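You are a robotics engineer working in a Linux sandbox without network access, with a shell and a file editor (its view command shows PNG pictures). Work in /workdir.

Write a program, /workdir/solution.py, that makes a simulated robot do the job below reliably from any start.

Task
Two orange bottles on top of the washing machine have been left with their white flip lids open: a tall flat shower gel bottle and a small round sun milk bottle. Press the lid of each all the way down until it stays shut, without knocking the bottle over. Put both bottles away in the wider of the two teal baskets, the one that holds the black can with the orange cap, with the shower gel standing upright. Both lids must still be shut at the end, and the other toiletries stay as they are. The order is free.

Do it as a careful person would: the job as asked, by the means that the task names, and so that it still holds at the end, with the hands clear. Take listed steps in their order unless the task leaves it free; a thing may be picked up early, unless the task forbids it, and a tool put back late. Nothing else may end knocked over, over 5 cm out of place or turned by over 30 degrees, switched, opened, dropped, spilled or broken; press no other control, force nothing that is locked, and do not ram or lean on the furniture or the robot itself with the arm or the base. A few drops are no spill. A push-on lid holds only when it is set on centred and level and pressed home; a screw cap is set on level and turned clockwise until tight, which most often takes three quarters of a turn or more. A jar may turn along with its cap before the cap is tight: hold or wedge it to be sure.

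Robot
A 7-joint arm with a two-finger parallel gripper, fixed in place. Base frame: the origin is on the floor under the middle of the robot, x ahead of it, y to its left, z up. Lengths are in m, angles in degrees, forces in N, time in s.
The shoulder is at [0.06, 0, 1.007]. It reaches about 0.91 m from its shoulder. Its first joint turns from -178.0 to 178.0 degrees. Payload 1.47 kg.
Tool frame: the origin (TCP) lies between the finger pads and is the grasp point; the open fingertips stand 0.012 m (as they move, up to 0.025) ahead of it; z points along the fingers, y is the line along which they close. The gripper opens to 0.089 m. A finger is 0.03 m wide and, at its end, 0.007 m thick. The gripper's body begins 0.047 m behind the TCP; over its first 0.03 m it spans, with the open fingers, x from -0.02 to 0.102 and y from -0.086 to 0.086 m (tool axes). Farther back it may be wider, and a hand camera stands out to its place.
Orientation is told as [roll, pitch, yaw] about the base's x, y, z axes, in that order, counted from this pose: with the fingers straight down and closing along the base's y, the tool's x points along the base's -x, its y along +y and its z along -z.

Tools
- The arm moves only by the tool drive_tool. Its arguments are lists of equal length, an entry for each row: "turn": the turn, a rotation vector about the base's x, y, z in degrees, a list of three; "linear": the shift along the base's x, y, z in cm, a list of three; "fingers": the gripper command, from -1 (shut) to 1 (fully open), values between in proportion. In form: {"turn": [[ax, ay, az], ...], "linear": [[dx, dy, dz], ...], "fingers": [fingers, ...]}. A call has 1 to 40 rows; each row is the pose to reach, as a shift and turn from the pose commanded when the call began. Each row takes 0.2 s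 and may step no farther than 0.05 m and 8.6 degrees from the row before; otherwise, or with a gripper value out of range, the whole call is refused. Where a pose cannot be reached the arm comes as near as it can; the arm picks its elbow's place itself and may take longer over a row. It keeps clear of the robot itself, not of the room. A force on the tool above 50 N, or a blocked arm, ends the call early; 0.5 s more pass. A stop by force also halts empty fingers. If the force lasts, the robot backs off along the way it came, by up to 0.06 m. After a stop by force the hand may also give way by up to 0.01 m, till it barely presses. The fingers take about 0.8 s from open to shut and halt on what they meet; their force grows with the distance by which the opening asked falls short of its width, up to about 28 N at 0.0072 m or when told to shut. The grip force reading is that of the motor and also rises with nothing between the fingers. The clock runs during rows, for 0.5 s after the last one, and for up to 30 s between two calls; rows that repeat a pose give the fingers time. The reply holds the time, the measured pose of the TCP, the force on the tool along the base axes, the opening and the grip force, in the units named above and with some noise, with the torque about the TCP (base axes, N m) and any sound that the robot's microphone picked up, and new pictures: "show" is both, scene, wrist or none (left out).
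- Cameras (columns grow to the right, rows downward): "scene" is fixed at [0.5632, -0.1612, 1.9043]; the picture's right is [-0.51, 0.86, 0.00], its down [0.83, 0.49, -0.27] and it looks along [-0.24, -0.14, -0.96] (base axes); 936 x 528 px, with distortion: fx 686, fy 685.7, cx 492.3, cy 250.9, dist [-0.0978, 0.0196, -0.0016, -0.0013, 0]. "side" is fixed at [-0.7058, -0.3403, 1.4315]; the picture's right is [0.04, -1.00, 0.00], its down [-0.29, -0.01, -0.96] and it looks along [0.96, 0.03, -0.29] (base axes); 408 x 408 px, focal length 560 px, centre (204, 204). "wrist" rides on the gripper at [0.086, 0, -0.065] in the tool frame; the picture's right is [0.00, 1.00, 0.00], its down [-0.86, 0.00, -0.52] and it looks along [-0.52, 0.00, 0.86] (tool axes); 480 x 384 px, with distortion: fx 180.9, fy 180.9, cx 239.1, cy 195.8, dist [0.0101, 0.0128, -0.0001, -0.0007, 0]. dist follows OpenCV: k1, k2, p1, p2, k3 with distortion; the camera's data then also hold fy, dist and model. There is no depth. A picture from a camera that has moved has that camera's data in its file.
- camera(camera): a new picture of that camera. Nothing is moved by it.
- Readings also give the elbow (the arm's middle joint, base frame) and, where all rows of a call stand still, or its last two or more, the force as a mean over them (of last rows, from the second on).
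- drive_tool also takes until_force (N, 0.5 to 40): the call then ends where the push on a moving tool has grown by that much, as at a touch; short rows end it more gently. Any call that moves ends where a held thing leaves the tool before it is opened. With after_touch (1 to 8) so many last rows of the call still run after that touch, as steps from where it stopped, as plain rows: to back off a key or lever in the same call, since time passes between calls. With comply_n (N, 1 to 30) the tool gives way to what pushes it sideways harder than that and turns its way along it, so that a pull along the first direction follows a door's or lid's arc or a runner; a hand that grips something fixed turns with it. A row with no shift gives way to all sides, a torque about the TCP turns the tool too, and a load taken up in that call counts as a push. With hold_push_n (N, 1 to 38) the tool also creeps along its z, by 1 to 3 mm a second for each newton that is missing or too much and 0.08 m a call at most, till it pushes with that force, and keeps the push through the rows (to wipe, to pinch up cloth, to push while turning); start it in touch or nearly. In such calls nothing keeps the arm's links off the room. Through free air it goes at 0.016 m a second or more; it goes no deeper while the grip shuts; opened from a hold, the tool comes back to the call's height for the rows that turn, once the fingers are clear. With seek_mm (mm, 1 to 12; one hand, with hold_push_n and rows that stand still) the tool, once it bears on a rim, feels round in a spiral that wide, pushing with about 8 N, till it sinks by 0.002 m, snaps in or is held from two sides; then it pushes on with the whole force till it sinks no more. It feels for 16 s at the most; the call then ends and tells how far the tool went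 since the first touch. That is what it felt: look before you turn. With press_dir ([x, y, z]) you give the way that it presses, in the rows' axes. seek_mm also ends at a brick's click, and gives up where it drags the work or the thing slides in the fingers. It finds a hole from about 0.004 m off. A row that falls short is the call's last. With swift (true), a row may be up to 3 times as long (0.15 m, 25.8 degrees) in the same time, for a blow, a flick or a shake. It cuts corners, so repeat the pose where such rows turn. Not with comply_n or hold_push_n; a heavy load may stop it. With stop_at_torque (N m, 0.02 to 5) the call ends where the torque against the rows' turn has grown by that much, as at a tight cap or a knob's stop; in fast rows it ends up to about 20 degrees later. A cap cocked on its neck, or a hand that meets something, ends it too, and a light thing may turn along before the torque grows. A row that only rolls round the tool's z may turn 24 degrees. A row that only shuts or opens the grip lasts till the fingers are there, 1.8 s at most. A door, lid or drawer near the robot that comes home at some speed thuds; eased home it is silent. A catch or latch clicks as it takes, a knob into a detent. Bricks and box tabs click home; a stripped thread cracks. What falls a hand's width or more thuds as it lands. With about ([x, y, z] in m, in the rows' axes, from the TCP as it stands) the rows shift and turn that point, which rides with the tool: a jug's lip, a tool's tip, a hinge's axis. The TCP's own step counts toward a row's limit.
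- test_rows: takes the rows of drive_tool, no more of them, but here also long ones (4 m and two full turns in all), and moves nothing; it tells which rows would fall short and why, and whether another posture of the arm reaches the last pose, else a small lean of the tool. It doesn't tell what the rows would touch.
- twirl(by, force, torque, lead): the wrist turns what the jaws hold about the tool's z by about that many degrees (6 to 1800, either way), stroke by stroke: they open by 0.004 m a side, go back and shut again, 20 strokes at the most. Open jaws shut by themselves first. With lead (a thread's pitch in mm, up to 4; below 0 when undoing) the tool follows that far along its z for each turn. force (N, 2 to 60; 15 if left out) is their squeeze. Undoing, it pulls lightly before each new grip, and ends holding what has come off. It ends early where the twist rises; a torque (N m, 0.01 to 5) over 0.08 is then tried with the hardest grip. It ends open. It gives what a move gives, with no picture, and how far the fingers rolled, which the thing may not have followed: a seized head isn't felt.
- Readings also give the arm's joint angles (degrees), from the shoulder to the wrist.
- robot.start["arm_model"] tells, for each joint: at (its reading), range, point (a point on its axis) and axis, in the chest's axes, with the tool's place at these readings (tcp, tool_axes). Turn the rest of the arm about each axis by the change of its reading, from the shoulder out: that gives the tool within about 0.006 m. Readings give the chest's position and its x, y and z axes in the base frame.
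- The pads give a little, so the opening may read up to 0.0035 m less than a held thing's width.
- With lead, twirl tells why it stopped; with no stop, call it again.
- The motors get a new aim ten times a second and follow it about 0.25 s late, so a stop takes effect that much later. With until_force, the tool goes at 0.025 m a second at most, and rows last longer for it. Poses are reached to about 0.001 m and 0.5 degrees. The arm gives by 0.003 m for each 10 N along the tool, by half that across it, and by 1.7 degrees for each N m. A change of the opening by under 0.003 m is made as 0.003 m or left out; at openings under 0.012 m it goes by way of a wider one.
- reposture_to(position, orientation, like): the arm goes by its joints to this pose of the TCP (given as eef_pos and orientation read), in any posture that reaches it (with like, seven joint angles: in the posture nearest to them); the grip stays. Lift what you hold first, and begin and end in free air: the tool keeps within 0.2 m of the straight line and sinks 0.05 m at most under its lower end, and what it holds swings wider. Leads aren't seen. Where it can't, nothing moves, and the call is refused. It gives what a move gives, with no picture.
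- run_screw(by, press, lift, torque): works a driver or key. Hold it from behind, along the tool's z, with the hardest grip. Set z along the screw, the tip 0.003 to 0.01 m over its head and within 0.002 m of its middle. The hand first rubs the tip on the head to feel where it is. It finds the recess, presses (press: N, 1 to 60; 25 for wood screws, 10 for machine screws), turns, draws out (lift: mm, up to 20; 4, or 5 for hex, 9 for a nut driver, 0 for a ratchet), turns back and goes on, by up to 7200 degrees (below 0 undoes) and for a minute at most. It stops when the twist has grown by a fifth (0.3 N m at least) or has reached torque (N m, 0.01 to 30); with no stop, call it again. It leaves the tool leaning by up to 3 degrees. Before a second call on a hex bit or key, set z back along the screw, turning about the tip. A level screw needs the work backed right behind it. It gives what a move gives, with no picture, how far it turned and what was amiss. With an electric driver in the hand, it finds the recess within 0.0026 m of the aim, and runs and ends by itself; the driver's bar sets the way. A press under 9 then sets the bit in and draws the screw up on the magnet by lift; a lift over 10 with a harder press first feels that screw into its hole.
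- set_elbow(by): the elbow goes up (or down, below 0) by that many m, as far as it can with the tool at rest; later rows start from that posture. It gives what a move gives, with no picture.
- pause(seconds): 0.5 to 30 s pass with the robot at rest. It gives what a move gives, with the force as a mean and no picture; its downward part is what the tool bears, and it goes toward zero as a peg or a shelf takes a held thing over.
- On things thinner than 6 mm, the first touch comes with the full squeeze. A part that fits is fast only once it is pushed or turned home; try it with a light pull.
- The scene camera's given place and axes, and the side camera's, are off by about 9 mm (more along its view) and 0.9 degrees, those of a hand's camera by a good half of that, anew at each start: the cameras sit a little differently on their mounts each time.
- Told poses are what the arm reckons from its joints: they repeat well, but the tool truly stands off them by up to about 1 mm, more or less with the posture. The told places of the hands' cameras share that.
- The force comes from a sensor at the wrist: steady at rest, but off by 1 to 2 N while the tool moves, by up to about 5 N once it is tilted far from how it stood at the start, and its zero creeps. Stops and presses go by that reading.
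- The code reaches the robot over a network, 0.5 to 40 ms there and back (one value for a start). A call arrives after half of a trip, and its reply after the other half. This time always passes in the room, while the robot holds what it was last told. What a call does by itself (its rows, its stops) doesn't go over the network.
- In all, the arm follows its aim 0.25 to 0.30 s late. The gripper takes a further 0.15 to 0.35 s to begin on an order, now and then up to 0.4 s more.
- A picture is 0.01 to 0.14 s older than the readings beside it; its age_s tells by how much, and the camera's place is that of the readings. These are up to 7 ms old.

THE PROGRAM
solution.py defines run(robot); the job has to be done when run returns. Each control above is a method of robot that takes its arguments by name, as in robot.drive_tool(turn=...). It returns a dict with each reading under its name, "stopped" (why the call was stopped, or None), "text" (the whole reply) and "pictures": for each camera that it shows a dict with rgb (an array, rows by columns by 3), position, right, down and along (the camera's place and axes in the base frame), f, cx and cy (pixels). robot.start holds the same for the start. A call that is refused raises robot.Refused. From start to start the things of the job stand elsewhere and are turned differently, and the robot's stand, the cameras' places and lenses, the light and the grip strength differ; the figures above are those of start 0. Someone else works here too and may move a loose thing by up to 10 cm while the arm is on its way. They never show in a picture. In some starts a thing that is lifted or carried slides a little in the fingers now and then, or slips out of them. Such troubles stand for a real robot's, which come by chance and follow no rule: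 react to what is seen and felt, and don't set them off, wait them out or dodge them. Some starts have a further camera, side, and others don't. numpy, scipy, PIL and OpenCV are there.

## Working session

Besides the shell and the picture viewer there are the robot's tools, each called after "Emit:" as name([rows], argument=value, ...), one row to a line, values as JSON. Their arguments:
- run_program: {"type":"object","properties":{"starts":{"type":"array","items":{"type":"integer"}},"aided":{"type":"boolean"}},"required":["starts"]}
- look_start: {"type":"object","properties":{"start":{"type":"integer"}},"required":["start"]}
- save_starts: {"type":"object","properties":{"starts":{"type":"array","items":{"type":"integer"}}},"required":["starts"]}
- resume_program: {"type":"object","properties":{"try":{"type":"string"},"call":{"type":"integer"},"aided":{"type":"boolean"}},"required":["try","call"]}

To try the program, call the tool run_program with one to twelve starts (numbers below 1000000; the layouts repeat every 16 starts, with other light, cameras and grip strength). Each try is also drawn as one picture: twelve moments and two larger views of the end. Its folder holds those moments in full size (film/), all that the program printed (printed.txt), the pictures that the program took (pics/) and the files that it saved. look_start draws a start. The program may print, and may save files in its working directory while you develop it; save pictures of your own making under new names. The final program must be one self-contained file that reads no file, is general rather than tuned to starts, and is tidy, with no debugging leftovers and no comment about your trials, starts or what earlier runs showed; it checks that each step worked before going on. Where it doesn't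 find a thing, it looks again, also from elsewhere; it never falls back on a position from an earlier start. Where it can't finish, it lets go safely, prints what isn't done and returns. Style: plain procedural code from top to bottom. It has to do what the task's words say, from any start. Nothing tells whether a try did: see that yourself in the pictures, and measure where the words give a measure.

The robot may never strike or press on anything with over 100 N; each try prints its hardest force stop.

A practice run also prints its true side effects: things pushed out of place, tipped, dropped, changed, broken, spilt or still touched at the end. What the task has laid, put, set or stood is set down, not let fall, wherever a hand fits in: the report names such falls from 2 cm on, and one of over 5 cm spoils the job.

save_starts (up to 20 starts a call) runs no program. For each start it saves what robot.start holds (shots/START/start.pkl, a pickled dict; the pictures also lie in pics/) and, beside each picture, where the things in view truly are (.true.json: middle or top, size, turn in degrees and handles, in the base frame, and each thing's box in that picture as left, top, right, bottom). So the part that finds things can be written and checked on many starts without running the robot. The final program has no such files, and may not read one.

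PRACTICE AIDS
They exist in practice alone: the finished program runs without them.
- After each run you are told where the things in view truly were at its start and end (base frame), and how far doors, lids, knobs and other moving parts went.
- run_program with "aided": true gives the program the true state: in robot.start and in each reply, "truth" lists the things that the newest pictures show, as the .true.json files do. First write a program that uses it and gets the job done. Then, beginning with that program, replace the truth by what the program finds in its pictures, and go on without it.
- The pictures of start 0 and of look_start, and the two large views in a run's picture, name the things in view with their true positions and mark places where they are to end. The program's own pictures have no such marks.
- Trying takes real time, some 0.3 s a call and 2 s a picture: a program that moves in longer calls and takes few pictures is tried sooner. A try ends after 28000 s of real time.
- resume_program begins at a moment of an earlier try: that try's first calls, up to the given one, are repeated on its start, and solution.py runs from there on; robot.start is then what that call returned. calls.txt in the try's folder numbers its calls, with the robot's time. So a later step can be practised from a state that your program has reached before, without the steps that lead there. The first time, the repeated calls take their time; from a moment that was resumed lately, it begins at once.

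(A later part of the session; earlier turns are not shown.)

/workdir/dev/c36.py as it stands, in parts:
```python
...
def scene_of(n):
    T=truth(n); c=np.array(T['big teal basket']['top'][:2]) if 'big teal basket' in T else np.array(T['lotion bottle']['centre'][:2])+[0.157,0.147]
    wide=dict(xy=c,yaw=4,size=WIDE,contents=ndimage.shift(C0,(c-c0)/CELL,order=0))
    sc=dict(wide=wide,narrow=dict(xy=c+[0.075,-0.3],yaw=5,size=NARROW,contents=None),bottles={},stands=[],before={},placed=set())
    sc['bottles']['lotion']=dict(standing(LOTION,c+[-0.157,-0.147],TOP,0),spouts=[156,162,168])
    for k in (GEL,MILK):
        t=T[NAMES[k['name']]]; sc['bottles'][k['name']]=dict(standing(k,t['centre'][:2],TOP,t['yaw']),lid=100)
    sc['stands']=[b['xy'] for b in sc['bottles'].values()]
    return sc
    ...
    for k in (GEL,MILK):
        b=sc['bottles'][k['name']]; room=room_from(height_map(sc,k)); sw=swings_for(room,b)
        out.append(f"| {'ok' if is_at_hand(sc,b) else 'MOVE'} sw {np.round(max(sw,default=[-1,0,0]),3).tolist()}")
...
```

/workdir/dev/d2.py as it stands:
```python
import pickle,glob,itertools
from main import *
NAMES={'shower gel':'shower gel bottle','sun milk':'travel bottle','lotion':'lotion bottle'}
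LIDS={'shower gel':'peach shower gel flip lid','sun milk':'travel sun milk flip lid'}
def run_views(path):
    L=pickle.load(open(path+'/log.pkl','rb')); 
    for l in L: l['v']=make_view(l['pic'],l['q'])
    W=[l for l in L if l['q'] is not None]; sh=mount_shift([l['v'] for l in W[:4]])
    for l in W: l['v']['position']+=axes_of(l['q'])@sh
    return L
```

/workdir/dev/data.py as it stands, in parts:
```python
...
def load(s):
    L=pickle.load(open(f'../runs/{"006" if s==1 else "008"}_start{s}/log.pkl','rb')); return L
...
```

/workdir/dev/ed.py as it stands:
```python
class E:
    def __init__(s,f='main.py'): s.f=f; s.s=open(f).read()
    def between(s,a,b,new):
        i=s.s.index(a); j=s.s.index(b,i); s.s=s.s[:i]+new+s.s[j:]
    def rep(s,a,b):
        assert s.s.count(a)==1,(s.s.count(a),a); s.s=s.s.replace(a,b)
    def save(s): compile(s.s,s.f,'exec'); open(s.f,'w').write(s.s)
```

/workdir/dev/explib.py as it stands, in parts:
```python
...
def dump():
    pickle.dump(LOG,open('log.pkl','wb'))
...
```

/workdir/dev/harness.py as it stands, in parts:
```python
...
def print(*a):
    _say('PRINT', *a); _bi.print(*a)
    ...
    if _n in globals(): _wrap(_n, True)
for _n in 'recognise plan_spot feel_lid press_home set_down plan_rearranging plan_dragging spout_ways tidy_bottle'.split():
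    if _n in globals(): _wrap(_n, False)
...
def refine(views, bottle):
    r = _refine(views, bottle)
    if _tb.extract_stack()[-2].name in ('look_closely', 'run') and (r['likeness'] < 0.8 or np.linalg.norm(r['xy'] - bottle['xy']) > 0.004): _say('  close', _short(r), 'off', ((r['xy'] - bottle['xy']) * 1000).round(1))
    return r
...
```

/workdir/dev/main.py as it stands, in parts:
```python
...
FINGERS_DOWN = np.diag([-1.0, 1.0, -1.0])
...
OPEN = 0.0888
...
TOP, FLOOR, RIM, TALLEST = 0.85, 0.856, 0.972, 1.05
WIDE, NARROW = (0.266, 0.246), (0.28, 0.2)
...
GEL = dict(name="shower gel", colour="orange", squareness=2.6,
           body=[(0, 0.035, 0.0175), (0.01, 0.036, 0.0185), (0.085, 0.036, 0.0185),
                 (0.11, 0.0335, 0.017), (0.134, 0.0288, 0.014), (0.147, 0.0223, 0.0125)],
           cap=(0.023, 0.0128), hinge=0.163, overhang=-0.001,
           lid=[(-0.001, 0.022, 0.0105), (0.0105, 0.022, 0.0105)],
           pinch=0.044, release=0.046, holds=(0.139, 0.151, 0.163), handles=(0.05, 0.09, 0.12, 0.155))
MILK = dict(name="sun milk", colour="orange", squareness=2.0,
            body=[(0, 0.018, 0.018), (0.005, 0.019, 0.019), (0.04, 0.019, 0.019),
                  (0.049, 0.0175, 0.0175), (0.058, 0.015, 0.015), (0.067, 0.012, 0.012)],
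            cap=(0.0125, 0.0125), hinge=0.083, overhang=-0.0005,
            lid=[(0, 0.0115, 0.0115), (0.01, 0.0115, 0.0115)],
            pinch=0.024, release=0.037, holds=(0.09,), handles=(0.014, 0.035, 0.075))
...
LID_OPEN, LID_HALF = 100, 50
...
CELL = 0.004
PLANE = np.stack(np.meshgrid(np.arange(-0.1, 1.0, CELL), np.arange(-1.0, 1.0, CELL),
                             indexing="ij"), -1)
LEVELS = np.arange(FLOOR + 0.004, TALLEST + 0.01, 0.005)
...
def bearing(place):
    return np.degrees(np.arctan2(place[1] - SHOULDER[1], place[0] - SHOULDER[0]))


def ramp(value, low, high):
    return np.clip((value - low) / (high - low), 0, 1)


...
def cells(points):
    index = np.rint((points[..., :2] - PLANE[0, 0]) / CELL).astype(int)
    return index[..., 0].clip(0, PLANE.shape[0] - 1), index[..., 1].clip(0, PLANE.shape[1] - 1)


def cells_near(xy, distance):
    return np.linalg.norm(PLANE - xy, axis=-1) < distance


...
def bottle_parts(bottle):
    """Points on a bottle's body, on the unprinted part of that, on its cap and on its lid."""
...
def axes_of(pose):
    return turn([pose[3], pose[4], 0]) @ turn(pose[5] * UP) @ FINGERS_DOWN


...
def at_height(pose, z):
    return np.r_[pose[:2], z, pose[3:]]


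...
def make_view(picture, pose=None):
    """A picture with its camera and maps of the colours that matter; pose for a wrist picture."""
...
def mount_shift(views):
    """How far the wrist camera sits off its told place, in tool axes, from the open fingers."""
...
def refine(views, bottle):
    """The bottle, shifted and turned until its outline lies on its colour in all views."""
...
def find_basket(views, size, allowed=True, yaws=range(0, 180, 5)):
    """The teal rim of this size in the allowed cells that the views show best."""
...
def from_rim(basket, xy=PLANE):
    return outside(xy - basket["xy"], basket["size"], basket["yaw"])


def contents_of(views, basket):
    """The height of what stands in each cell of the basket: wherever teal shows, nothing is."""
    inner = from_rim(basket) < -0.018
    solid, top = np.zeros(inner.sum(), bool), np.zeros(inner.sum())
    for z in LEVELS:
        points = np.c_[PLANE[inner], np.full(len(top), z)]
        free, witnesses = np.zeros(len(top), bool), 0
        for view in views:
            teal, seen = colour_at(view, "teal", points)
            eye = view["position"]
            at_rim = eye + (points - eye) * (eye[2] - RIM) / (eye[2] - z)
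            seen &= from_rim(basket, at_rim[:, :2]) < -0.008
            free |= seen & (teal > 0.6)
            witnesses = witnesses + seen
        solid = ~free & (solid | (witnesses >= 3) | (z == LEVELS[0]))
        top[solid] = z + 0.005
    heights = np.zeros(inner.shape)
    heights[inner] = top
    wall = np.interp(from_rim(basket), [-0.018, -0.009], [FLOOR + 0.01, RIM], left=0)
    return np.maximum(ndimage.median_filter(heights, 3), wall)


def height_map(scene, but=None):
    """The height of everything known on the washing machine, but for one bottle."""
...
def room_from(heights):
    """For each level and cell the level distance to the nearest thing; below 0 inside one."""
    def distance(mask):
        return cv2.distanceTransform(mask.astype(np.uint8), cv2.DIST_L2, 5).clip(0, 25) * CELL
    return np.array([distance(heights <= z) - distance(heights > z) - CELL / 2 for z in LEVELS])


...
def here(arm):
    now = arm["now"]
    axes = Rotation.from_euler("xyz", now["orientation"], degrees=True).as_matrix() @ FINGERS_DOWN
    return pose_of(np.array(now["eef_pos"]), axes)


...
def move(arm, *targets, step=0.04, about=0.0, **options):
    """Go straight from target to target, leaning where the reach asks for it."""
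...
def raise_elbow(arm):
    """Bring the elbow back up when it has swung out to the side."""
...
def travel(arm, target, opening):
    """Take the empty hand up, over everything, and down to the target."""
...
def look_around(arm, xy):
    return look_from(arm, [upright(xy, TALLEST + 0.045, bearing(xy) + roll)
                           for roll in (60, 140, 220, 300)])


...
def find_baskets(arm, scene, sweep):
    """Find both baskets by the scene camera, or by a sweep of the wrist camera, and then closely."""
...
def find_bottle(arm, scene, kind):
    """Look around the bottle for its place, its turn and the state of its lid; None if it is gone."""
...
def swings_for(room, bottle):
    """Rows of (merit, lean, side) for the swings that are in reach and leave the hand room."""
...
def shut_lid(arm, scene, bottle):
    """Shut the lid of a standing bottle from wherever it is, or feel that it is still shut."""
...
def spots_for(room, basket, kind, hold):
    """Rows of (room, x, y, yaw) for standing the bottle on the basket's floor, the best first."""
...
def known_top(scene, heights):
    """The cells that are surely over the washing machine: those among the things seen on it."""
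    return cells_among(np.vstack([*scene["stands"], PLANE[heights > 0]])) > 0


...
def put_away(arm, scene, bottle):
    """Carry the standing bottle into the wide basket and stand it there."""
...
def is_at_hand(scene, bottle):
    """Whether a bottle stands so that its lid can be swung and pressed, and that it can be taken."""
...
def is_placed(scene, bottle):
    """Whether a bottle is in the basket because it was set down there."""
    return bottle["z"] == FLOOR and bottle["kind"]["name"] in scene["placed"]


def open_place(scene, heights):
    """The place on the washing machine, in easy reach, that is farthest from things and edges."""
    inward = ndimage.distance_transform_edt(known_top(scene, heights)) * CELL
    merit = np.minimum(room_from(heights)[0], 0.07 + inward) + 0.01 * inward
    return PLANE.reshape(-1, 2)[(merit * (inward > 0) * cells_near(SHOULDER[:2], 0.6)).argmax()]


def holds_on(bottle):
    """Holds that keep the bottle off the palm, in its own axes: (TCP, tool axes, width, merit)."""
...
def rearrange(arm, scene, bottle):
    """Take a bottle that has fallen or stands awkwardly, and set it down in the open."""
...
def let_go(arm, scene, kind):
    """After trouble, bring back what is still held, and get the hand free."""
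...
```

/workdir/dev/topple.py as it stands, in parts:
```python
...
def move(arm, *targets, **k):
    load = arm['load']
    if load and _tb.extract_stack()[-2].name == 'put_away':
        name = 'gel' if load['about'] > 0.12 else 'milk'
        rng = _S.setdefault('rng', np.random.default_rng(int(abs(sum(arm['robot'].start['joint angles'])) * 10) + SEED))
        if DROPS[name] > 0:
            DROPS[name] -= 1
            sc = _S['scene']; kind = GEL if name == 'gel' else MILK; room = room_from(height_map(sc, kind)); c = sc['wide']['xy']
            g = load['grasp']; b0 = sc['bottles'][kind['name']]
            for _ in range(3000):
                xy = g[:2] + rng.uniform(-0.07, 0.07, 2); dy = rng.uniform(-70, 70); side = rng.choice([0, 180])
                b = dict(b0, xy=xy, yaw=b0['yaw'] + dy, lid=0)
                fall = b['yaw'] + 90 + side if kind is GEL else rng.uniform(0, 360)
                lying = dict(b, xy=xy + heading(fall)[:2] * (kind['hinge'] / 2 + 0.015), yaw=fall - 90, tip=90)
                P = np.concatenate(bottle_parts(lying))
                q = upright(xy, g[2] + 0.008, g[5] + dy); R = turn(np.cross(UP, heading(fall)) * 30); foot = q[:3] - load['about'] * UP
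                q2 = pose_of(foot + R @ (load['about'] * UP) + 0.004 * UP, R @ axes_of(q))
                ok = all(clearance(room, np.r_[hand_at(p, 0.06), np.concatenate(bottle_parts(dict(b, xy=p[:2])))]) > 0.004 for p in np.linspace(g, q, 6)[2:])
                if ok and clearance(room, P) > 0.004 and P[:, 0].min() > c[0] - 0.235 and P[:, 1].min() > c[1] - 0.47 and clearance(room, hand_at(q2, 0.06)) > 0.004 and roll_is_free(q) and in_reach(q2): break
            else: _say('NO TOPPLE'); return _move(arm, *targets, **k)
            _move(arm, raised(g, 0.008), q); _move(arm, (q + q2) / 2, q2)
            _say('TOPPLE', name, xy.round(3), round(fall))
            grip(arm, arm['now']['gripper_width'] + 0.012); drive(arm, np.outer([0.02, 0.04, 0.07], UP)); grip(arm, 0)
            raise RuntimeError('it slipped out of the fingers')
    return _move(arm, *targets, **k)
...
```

```bash
cd /workdir/dev; cat > c49.py <<'EOF'
import pickle,glob,os,numpy as np
from main import *
for d in sorted(glob.glob('../shots/*'),key=lambda s:int(s.split('/')[-1])):
    s=pickle.load(open(d+'/start.pkl','rb')); n=int(d.split('/')[-1])
    print(n,n%16,np.round(s['eef_pos'],2),np.round(s['orientation']),np.round(s['joint angles']).astype(int).tolist(),np.round(s['elbow'],2),round(bearing(s['eef_pos'])))
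print([(j['range']) for j in s['arm_model']['joints']] if 'joints' in s['arm_model'] else s['arm_model'])
EOF
python c49.py
```

```text
0 0 [ 0.18 -0.35  1.22] [0. 0. 0.] [-71, -14, 0, 90, 0, 104, 109] [0.05 0.02 1.3 ] -71
1 1 [ 0.33 -0.25  1.25] [0. 0. 0.] [-22, -11, -17, 80, -3, 110, 140] [ 0.05 -0.01  1.3 ] -43
2 2 [ 0.38 -0.11  1.26] [0. 0. 0.] [-115, -41, 45, 81, 34, 125, 124] [0.16 0.13 1.25] -19
3 3 [ 0.34 -0.2   1.26] [0. 0. 0.] [-35, -15, 0, 83, 0, 112, 145] [0.04 0.01 1.3 ] -35
4 4 [ 0.08 -0.35  1.23] [-0. -0. -0.] [-87, -15, 0, 88, 0, 107, 93] [0.06 0.03 1.3 ] -87
5 5 [ 0.34 -0.15  1.21] [0. 0. 0.] [-97, -38, 38, 98, 24, 112, 124] [0.11 0.14 1.26] -27
6 6 [ 0.08 -0.4   1.24] [0. 0. 0.] [-87, -7, 0, 79, 0, 108, 93] [ 0.06 -0.02  1.3 ] -87
7 7 [ 0.14 -0.29  1.28] [ 0.  0. -0.] [-74, -18, 0, 81, 0, 118, 105] [0.05 0.04 1.3 ] -75
8 8 [ 0.19 -0.3   1.24] [ 0.  0. -0.] [-66, -18, 0, 89, 0, 109, 114] [0.04 0.04 1.3 ] -66
9 9 [ 0.29 -0.13  1.28] [ 0.  0. -0.] [-95, -35, 31, 85, 21, 124, 123] [0.1  0.13 1.27] -28
10 10 [ 0.16 -0.28  1.27] [-0.  0.  0.] [-68, -21, -1, 84, 0, 116, 111] [0.04 0.05 1.3 ] -69
11 11 [ 0.19 -0.34  1.24] [0. 0. 0.] [-69, -13, 0, 85, 0, 108, 111] [0.06 0.01 1.3 ] -69
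12 12 [ 0.22 -0.32  1.23] [0. 0. 0.] [-63, -14, 0, 86, 0, 108, 117] [0.05 0.02 1.3 ] -63
13 13 [ 0.36 -0.25  1.19] [ 0.  0. -0.] [-37, -12, -2, 93, 0, 99, 141] [0.05 0.01 1.3 ] -39
14 14 [ 0.18 -0.43  1.19] [0. 0. 0.] [-74, -2, -1, 82, 0, 100, 106] [ 0.07 -0.04  1.3 ] -74
15 15 [ 0.07 -0.38  1.21] [ 0.  0. -0.] [-87, -11, -1, 88, 0, 104, 92] [0.06 0.01 1.3 ] -88
22 6 [ 0.32 -0.05  1.27] [ 0. -0.  0.] [100, -55, -29, 82, -40, 142, -130] [ 0.12 -0.21  1.21] -12
38 6 [ 0.27 -0.34  1.22] [0. 0. 0.] [-59, -8, 0, 83, 0, 105, 121] [ 0.06 -0.01  1.3 ] -59
54 6 [ 0.03 -0.39  1.2 ] [0. 0. 0.] [-93, -11, -1, 89, 0, 102, 86] [0.06 0.   1.3 ] -94
70 6 [ 0.34 -0.14  1.28] [ 0.  0. -0.] [-38, -17, 8, 80, 3, 116, 151] [0.04 0.03 1.3 ] -27
100 4 [ 0.11 -0.34  1.2 ] [0. 0. 0.] [-82, -20, 0, 98, 0, 102, 98] [0.05 0.05 1.3 ] -82
101 5 [ 0.42 -0.23  1.19] [ 0.  0. -0.] [-32, -5, 0, 86, 0, 99, 148] [ 0.08 -0.01  1.3 ] -32
102 6 [ 0.07 -0.31  1.27] [0. 0. 0.] [-88, -18, 0, 84, 0, 115, 93] [0.06 0.04 1.3 ] -87
103 7 [ 0.13 -0.37  1.25] [ 0. -0.  0.] [-69, -10, -8, 80, -1, 110, 102] [ 0.05 -0.    1.3 ] -79
104 8 [-0.02 -0.32  1.24] [-0. -0.  0.] [-103, -19, 0, 91, 0, 108, 76] [0.07 0.05 1.3 ] -104
105 9 [ 0.15 -0.36  1.25] [0. 0. 0.] [-75, -10, -2, 80, 0, 110, 104] [ 0.06 -0.    1.3 ] -76
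106 10 [ 0.38 -0.27  1.2 ] [-0.  0. -0.] [-32, -6, -8, 85, -1, 101, 140] [ 0.07 -0.02  1.3 ] -40
107 11 [ 0.38 -0.19  1.24] [ 0.  0. -0.] [-40, -11, 7, 82, 1, 109, 147] [0.06 0.01 1.3 ] -32
108 12 [ 0.05 -0.32  1.28] [ 0.  0. -0.] [-91, -16, 0, 78, 0, 117, 88] [0.06 0.03 1.3 ] -92
109 13 [ 0.28 -0.27  1.26] [ 0.  0. -0.] [-49, -12, -2, 79, 0, 113, 129] [0.05 0.01 1.3 ] -52
110 14 [ 0.27 -0.38  1.19] [0. 0. 0.] [-61, -4, -1, 84, 0, 100, 118] [ 0.08 -0.03  1.3 ] -62
111 15 [ 0.38 -0.11  1.25] [ 0.  0. -0.] [-104, -36, 45, 84, 28, 120, 130] [0.13 0.13 1.27] -19
112 0 [ 0.32 -0.26  1.25] [0. 0. 0.] [-23, -11, -17, 79, -3, 111, 139] [ 0.05 -0.01  1.3 ] -44
113 1 [ 0.31 -0.07  1.28] [-0. -0.  0.] [98, -55, -28, 81, -40, 143, -133] [ 0.12 -0.21  1.21] -15
114 2 [ 0.22 -0.3   1.25] [ 0. -0.  0.] [-61, -16, 0, 86, 0, 110, 119] [0.04 0.03 1.3 ] -61
115 3 [ 0.01 -0.32  1.26] [ 0.  0. -0.] [-98, -18, 0, 85, 0, 112, 82] [0.07 0.04 1.3 ] -98
{'at': [-97.53, -17.69, -0.5, 85.16, -0.19, 112.55, 81.94], 'range': [[-175.0, 175.0], [-116.0, 118.0], [-175.0, 175.0], [-3.0, 181.0], [-175.0, 175.0], [-95.0, 178.0], [-175.0, 175.0]], 'point': [[0.06, 0.0, 0.0], [0.06, 0.0, 0.0], [0.0717, 0.0883, 0.2791], [0.0647, 0.0387, 0.2951], [0.0242, -0.2451, 0.4979], [0.0242, -0.2451, 0.4979], [0.0134, -0.3203, 0.4009]], 'axis': [[0.0, 0.0, 1.0], [0.9914, -0.1311, 0.0], [0.0398, 0.3012, 0.9527], [0.9902, -0.1394, 0.0027], [-0.1298, -0.9145, 0.3832], [0.9901, -0.1407, -0.0005], [-0.0004, 0.0004, -1.0]], 'slides': [False, False, False, False, False, False, False], 'tcp': [0.0134, -0.3202, 0.2511], 'tool_axes': [[-1.0, 0.0005, 0.0004], [0.0005, 1.0, 0.0004], [-0.0004, 0.0004, -1.0]]}
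```

```bash
cd /workdir/dev; cat > c50.py <<'EOF'
from d2 import *
import sys
def hm(C,c):
    i,j=cells(np.array(c)); img=cv2.applyColorMap((ramp(C,0.85,1.06)*255).astype(np.uint8),cv2.COLORMAP_JET); img[C==0]=255
    return cv2.resize(img[i-37:i+38,j-37:j+38],(384,384),interpolation=0)
run=sys.argv[1]; L=run_views('../runs/'+run); S=[l for l in L if 'survey_basket' in l['by']]
c=np.array(L[-1]['truth']['storage basket']['centre'][:2]); ims=[]
for k in range(0,min(len(S),18),6):
    V=[l['v'] for l in S[k:k+6]]; w=find_basket(V,WIDE,cells_near(c,0.05),range(0,9)); print(w['xy']-c,w['yaw'],w['score'],V[0]['position']-S[k]['pic']['position'])
    ims.append(hm(contents_of(V,w),c))
V=[l['v'] for l in S[:6]]
row2=[np.hstack([np.clip(V[i]['rgb'][...,::-1]*2.0,0,255).astype(np.uint8)[:,48:432] for i in (0,1,2)]),np.hstack([cv2.cvtColor((V[i]['teal']*255).astype(np.uint8),cv2.COLOR_GRAY2BGR)[:,48:432] for i in (0,1,2)])]
cv2.imwrite('tmp.png',np.vstack([np.hstack((ims*3)[:3])]+row2))
EOF
python c50.py 017_start28
```

```text
[ 0.00368479 -0.00101141] 5 0.71229994 [ 0.00020759 -0.00244792  0.00450939]
[ 0.00354894 -0.00083367] 5 0.73349583 [ 0.00022697 -0.00245577  0.00450418]
[ 0.00333915 -0.00059157] 4 0.72790825 [ 0.0002266  -0.00246156  0.00450104]
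```

View /workdir/dev/tmp.png

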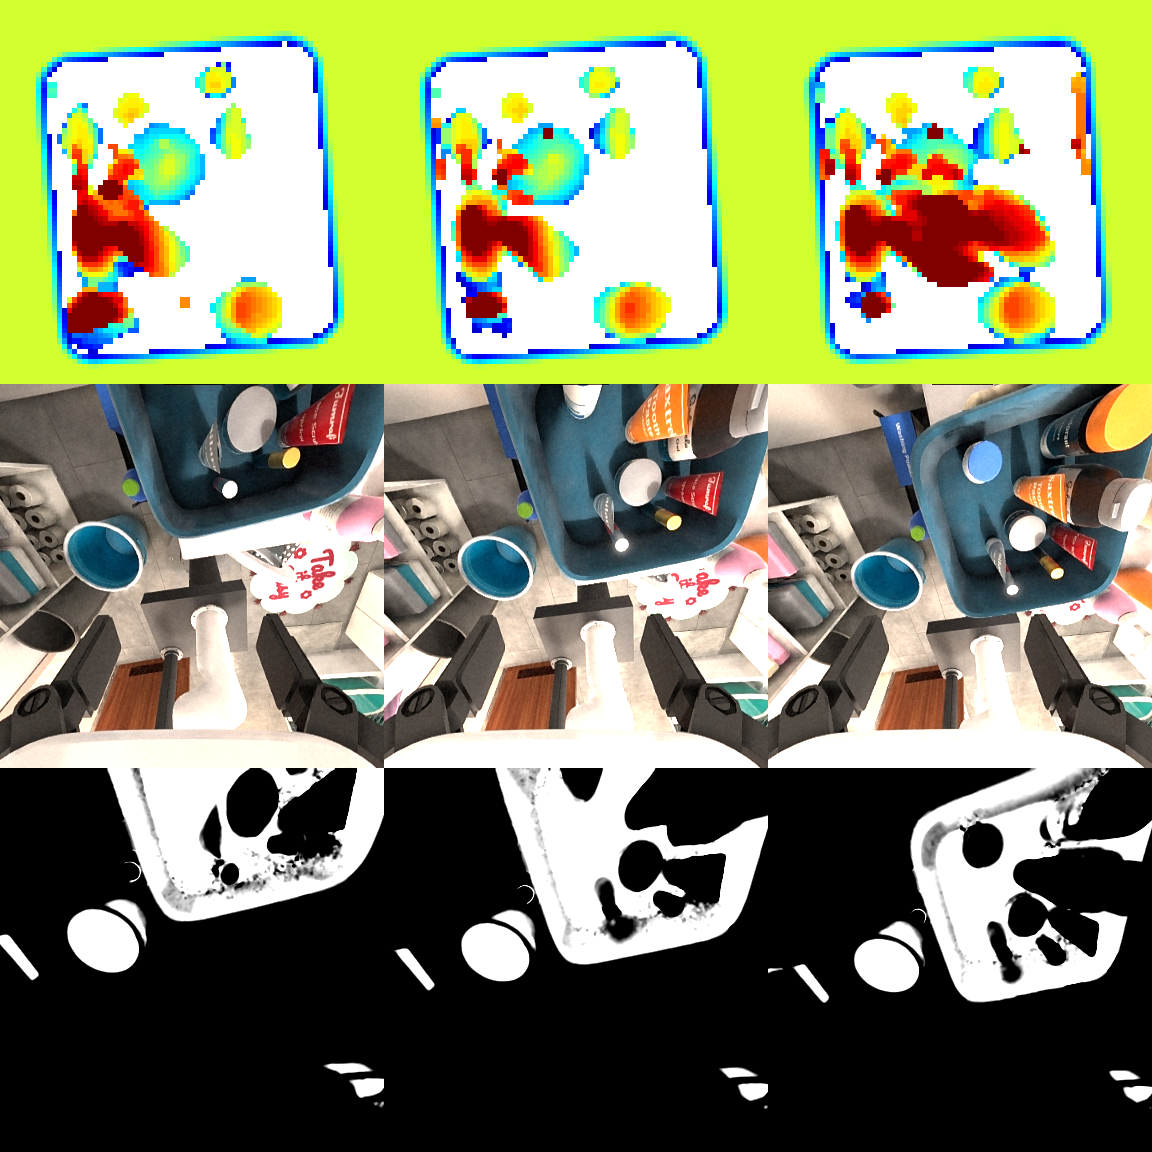

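```bash
cd /workdir/dev; cat > c51.py <<'EOF'
# cache the surveys
from d2 import *
out=[]
for d in sorted(glob.glob('../runs/01[1-7]_*')):
    try: L=pickle.load(open(d+'/log.pkl','rb'))
    except Exception: continue
    S=[l for l in L if 'survey_basket' in l['by']]
    T=L[-1]['truth']
    if len(S)<18 or 'storage basket' not in T: continue
    sh=mount_shift([make_view(l['pic'],l['q']) for l in S[:6]]); c=np.array(T['storage basket']['centre'][:2])
    for k in (0,len(S)//6*6-6):
        V=[make_view(l['pic'],l['q']) for l in S[k:k+6]]
        for v in V: v['position']+=axes_of(v['pose'])@sh
        w=find_basket(V,WIDE,cells_near(c,0.05),range(0,9))
        g=S[k]['truth'].get('shower gel bottle')
        keep=[{a:(v[a].astype(np.float16) if a=='teal' else v[a][:, :] .astype(np.uint8) if a=='brightness' else v[a]) for a in v if a not in ('rgb','orange','pink','white')} for v in V]
        out.append(dict(run=d[8:],k=k,c=c,w=w,V=keep,gel=g if g and from_rim(w,np.array(g['centre'][:2]))<0 else None))
pickle.dump(out,open('surveys.pkl','wb')); print(len(out))
EOF
time python c51.py; cat > c52.py <<'EOF'
from d2 import *
import main as m, inspect
D=pickle.load(open('surveys.pkl','rb'))
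for d in D:
    for v in d['V']: v['teal']=v['teal'].astype(np.float32)
# things relative to the basket's middle: x, y, radius, top
TH=dict(masc1=(-0.09,0.021,0.008,0.968),masc2=(-0.071,-0.046,0.008,0.968),clay=(-0.048,0.033,0.017,0.98),scrub=(-0.045,-0.087,0.017,0.98),wax=(-0.026,-0.021,0.028,0.906),paste=(0.041,-0.027,0.02,1.006),cedar=(0.028,-0.077,0.03,1.03),toner=(0.088,0.048,0.024,0.986),deo=(0.096,-0.073,0.024,1.012))
src=inspect.getsource(m.contents_of)
def variant(th,op):
    s=src.replace('teal > 0.6',f'teal > {th}')
    if op: s=s.replace('    wall =',f'    heights *= ndimage.binary_dilation(ndimage.binary_opening(heights > 0, np.ones(({op}, {op}))), iterations=2)\n    wall =')
    g=dict(vars(m)); exec(s,g); return g['contents_of']
for th,op in ((0.6,0),(0.45,0),(0.3,0),(0.6,4),(0.45,4),(0.45,3),(0.3,3)):
    f=variant(th,op); ph=[]; hs=[]; best=[]
    for d in D:
        C=f(d['V'],d['w']); free=from_rim(d['w'])<-0.02; row=[]
        for x,y,r,top in TH.values():
            p=d['c']+[x,y]; free&=~cells_near(p,r+0.018); row.append(C[cells_near(p,r+0.004)].max()-top)
        if d['gel']: free&=~cells_near(np.array(d['gel']['centre'][:2]),0.06)
        free&=(PLANE[...,1]-d['c'][1])>0.0
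        ph.append((C[free]>0.88).sum()); hs.append(row)
        if d['gel']:
            H=np.where(from_rim(d['w'])<0,C,0); sp=spots_for(room_from(H),d['w'],MILK,0.09); best.append(sp[0,0] if len(sp) else 0)
    hs=np.array(hs)*1000
    print(th,op,'phantom cells',np.sort(ph)[-5:],'lowest',hs.min(0).round().astype(int),'10%',np.percentile(hs,10,axis=0).round().astype(int),'milk room',(np.sort(best)[:5]*1000).round())
EOF
time python c52.py
```

```text
46
0.6 0 phantom cells [32 44 56 64 73] lowest [ 17  17  -5  20 124  59  35  29  53] 10% [ 17  22   0  47 134  59  35  29  53] milk room [0. 0. 0. 0. 2.]
0.45 0 phantom cells [19 22 34 37 71] lowest [ 17  17  -5  20 124  59  35  29  28] 10% [ 17  22  -2  42 129  59  35  29  53] milk room [2. 2. 2. 2. 2.]
0.3 0 phantom cells [10 19 22 34 69] lowest [ 12  17 -10  15 124  59  35  29 -87] 10% [ 17  17  -5  35 124  59  35  29  53] milk room [2. 4. 6. 6. 6.]
0.6 4 phantom cells [ 7 12 26 33 66] lowest [  17   17   -5   20  124   59   35   29 -112] 10% [ 17  22   0  47 134  59  35  29  53] milk room [2. 4. 4. 6. 6.]
0.45 4 phantom cells [ 6 12 23 27 66] lowest [  17   17   -5   20  124   59   35   29 -112] 10% [ 17  22  -2  42 129  59  35  29  53] milk room [4. 4. 6. 6. 6.]
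0.45 3 phantom cells [10 18 29 36 66] lowest [ 17  17  -5  20 124  59  35  29  28] 10% [ 17  22  -2  42 129  59  35  29  53] milk room [4. 4. 6. 6. 6.]
0.3 3 phantom cells [10 18 22 34 64] lowest [ 12  17 -10  15 124  59  35  29 -87] 10% [ 17  17  -5  35 124  59  35  29  53] milk room [6. 6. 6. 6. 6.]
real	0m32.132s
user	0m28.413s
sys	0m2.846s

real	2m31.841s
user	2m29.738s
sys	0m0.226s
```

```bash
cd /workdir/dev; cp main.py main_v4.py; grep -n "room_from(" main.py; cat > e55.py <<'EOF'
from ed import E
e=E()
e.rep('teal > 0.6','teal > 0.45')
e.rep('''    heights[inner] = top
''','''    heights[inner] = top
    # Glare on the wall leaves thin strips, which are not things.
    heights *= ndimage.binary_dilation(ndimage.binary_opening(heights, np.ones((3, 3))), None, 2)
''')
e.between('def room_from','def clearance','''def room_in(scene, but):
    """For each level and cell the level distance to the nearest thing; below 0 inside one."""
    def distance(mask):
        return cv2.distanceTransform(mask.astype(np.uint8), cv2.DIST_L2, 5).clip(0, 25) * CELL
    heights = height_map(scene, but)
    room = np.array([distance(heights <= z) - distance(heights > z) for z in LEVELS])
    return room - scene["margin"]


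''')
e.rep('room, away = room_from(height_map(scene, bottle["kind"])), bearing','room, away = room_in(scene, bottle["kind"]), bearing')
e.rep('swings_for(room_from(height_map(scene, bottle["kind"])), bottle)','swings_for(room_in(scene, bottle["kind"]), bottle)')
e.rep('room, other = room_from(height_map(scene, kind)), MILK','room, other = room_in(scene, kind), MILK')
e.rep('''    room = room_from(height_map(scene, bottle["kind"]))
    if bottle["lid"] == LID_OPEN and not swings_for(room, bottle):''','''    if bottle["lid"] == LID_OPEN and not swings_for(room_in(scene, bottle["kind"]), bottle):''')
e.rep('''def known_top(scene, heights):''','''def known_top(scene, but):''')
e.rep('''PLANE[heights > 0]]''','''PLANE[height_map(scene, but) > 0]]''')
e.rep('''~known_top(scene, heights)) * CELL, 0.01, 0.06)''','''~known_top(scene, kind)) * CELL, 0.01, 0.06)''')
e.rep('''def open_place(scene, heights):''','''def open_place(scene, kind):''')
e.rep('''(known_top(scene, heights)) * CELL
    merit = np.minimum(room_from(heights)[0],''','''(known_top(scene, kind)) * CELL
    merit = np.minimum(room_in(scene, kind)[0],''')
e.rep('''    heights, holds = height_map(scene, bottle["kind"]), holds_on(bottle)
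    room, xy = room_from(heights), open_place(scene, heights)
''','''    room, holds = room_in(scene, bottle["kind"]), holds_on(bottle)
    xy = open_place(scene, bottle["kind"])
''')
e.rep('''    heights, body = height_map(scene, kind), np.concatenate(bottle_parts(bottle))
    room, holds = room_from(heights), holds_on(bottle)
    beyond = ndimage.distance_transform_edt(~known_top(scene, heights)) * CELL
''','''    room, holds, body = room_in(scene, kind), holds_on(bottle), np.concatenate(bottle_parts(bottle))
    beyond = ndimage.distance_transform_edt(~known_top(scene, kind)) * CELL
''')
e.rep('enough = max(0.002, min','enough = max(0.001, min')
e.rep('180 if bottle["lid"] else 15)','180 if bottle["lid"] else 5)')
e.between('def raise_elbow','def travel','''def raise_elbow(arm, yaw):
    """Bring the elbow back up when it has swung out to the side, ending at this yaw of the hand."""
    joints, away = arm["now"]["joint angles"], bearing(here(arm))
    if abs(joints[2]) < 35 and abs(joints[0] - away) < 60:
        return
    move(arm, at_height(here(arm), max(here(arm)[2], TALLEST + 0.09)))
    level = Rotation.from_matrix(axes_of(np.r_[here(arm)[:5], yaw]) @ FINGERS_DOWN)
    try:
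        arm["now"] = arm["robot"].reposture_to(
            position=arm["now"]["eef_pos"], orientation=level.as_euler("xyz", True).tolist(),
            like=[float(away), 0, 0, 80, 0, 95, float(180 + away - yaw)])
    except arm["robot"].Refused:
        print("The elbow stays out to the side.")


''')
e.rep('''    raise_elbow(arm)
''','''    raise_elbow(arm, target[5])
''')
e.s=e.s[:e.s.index('def tidy_bottle')]+'''def still_stands(arm, bottle):
    return refine(look_around(arm, bottle["xy"]), bottle)["likeness"] > 0.7


def tidy_bottle(arm, scene, kind):
    """Shut one bottle and put it away, starting afresh after trouble and stopping at a dead end."""
    for attempt in range(8):
        try:
            if arm["mount"] is None:
                raise_elbow(arm, bearing(here(arm)) + 180)
            if scene["wide"] is None or scene["wide"]["contents"] is None:
                find_baskets(arm, scene, sweep=attempt % 2)
            bottle = find_bottle(arm, scene, kind)
            if not is_at_hand(scene, bottle):
                rearrange(arm, scene, bottle)
                continue
            if not is_placed(scene, bottle):
                bottle = put_away(arm, scene, shut_lid(arm, scene, bottle))
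            shut_lid(arm, scene, bottle)
            scene["done"] = {kind["name"]} | {name for name in scene["done"]
                                              if still_stands(arm, scene["bottles"][name])}
            travel(arm, at_height(here(arm), TALLEST + 0.12), OPEN)
            return
        except LookupError as trouble:
            print(f"No way to go on with the {kind['name']} for now: {trouble}.")
            return
        except (RuntimeError, ValueError, arm["robot"].Refused) as trouble:
            print(f"Trouble with the {kind['name']}: {trouble}.")
            let_go(arm, scene, kind)


def run(robot):
    arm = dict(robot=robot, now=robot.start, opening=OPEN, mount=None, load=None)
    scene = dict(wide=None, narrow=None, bottles={}, stands=[], before={}, placed=set(), done=set())
    # One bottle may be in the other's way, so what is left is tried again, at last with less margin.
    for margin in (0.002, 0.002, 0.0, -0.002):
        scene["margin"] = margin
        for kind in (GEL, MILK):
            if kind["name"] not in scene["done"]:
                tidy_bottle(arm, scene, kind)
    for kind in (GEL, MILK):
        if kind["name"] in scene["done"]:
            print(f"The {kind['name']} stands in the wide basket with its lid shut.")
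        else:
            print(f"Not done: the {kind['name']} is not shut and put away.")
'''
e.rep('''                return bottle
    return None
''','''                return bottle
    raise LookupError("it is nowhere to be seen within reach")
''')
e.rep('''"""Look around the bottle for its place, its turn and the state of its lid; None if it is gone."""''','''"""Look around the bottle for its place, its turn and the state of its lid."""''')
e.save()
EOF
python e55.py; grep -n "room_from(" main.py; sed -i 's/room_from(height_map(sc,k))/room_in(sc,k)/; s/before={},placed=set())/before={},placed=set(),margin=0.002)/' c36.py; python c36.py; sed -i 's/room_from(height_map(sc, kind))/room_in(sc, kind)/' topple.py;  sed -i "s/'close'/'close'/; s/('look_closely', 'run')/('look_closely', 'still_stands')/; s/spout_ways tidy_bottle/spout_ways still_stands/" harness.py; cat main.py harness.py > ../solution.py
```

```text
510:def room_from(heights):
822:    room, away = room_from(height_map(scene, bottle["kind"])), bearing(bottle["xy"])
865:    swings = swings_for(room_from(height_map(scene, bottle["kind"])), bottle)
981:    room, other = room_from(height_map(scene, kind)), MILK if kind is GEL else GEL
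1134:    room = room_from(height_map(scene, bottle["kind"]))
1148:    merit = np.minimum(room_from(heights)[0], 0.07 + inward) + 0.01 * inward
1204:    room, xy = room_from(heights), open_place(scene, heights)
1232:    room, holds = room_from(heights), holds_on(bottle)
0 0.095 | ok sw [0.025, -25.0, 180.0] press 2 hold 0.139 n1 turn -7 up@0 max 0.24 x-0.20 | ok sw [0.016, -10.0, 0.0] press 2 hold 0.09 n13 turn 16 up@6 max 0.16 x-0.28
1 0.104 | ok sw [0.01, 5.0, 0.0] press 2 hold 0.139 n1 turn 50 up@4 max 0.24 x-0.16 | ok sw [0.018, 0.0, 180.0] press 2 hold 0.09 n15 turn 81 up@8 max 0.22 x-0.25
2 0.150 | ok sw [0.025, -25.0, 180.0] press 2 hold 0.139 n2 turn -65 up@6 max 0.24 x-0.23 | ok sw [0.013, -10.0, 180.0] press 1 hold 0.09 n11 turn 106 up@7 max 0.16 x-0.27
3 0.127 | ok sw [0.025, -25.0, 180.0] press 2 hold 0.139 n1 turn 38 up@5 max 0.24 x-0.16 | ok sw [0.016, -35.0, 0.0] press 1 hold 0.09 n11 turn 33 up@4 max 0.17 x-0.20
4 0.092 | MOVE sw [-1, 0, 0] press 2 hold 0.139 n2 turn -5 up@0 max 0.24 x-0.24 | ok sw [0.025, -25.0, 180.0] press 2 hold 0.09 n16 turn 32 up@3 max 0.16 x-0.24
5 0.133 | ok sw [0.016, -10.0, 180.0] press 2 hold 0.139 n2 turn 37 up@2 max 0.24 x-0.24 | MOVE sw [0.002, -55.0, 0.0] press 1 hold 0.09 n10 turn 9 up@5 max 0.16 x-0.24
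6 0.088 | ok sw [0.024, -25.0, 180.0] press 2 hold 0.139 n1 turn 42 up@2 max 0.24 x-0.16 | ok sw [0.025, -25.0, 0.0] press 2 hold 0.09 n13 turn 4 up@6 max 0.17 x-0.19
7 0.145 | ok sw [0.025, -25.0, 180.0] press 2 hold 0.139 n1 turn 38 up@7 max 0.24 x-0.22 | ok sw [0.012, -40.0, 0.0] press 1 hold 0.09 n11 turn 18 up@8 max 0.16 x-0.24
8 0.110 | ok sw [0.024, -20.0, 180.0] press 2 hold 0.139 n1 turn 21 up@9 max 0.24 x-0.20 | ok sw [0.006, 0.0, 180.0] press 1 hold 0.09 n11 turn 22 up@9 max 0.16 x-0.24
9 0.144 | ok sw [0.017, -15.0, 180.0] press 1 hold 0.139 n2 turn 32 up@5 max 0.24 x-0.17 | ok sw [0.019, -35.0, 180.0] press 2 hold 0.09 n13 turn 105 up@4 max 0.22 x-0.18
10 0.110 | ok sw [0.022, -15.0, 180.0] press 2 hold 0.139 n1 turn 39 up@6 max 0.24 x-0.18 | ok sw [0.018, -40.0, 180.0] press 2 hold 0.09 n11 turn 124 up@0 max 0.22 x-0.17
11 0.083 | ok sw [0.025, -25.0, 180.0] press 2 hold 0.163 n2 turn -1 up@0 max 0.16 x-0.24 | ok sw [0.02, -10.0, 0.0] press 2 hold 0.09 n16 turn 62 up@4 max 0.16 x-0.24
12 0.110 | ok sw [0.025, -25.0, 0.0] press 2 hold 0.139 n1 turn 36 up@6 max 0.24 x-0.18 | ok sw [0.025, -25.0, 0.0] press 2 hold 0.09 n16 turn 25 up@3 max 0.22 x-0.19
13 0.120 | ok sw [0.025, -25.0, 0.0] press 2 hold 0.139 n1 turn 132 up@4 max 0.24 x-0.16 | ok sw [0.02, -10.0, 0.0] press 2 hold 0.09 n14 turn 10 up@5 max 0.22 x-0.16
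14 0.101 | ok sw [0.025, -25.0, 180.0] press 2 hold 0.139 n1 turn 22 up@4 max 0.24 x-0.16 | ok sw [0.009, -5.0, 180.0] press 1 hold 0.09 n11 turn 2 up@9 max 0.17 x-0.18
15 0.136 | ok sw [0.018, -15.0, 180.0] press 2 hold 0.139 n1 turn 206 up@6 max 0.24 x-0.19 | ok sw [0.009, -5.0, 180.0] press 1 hold 0.09 n11 turn 12 up@4 max 0.22 x-0.17
```

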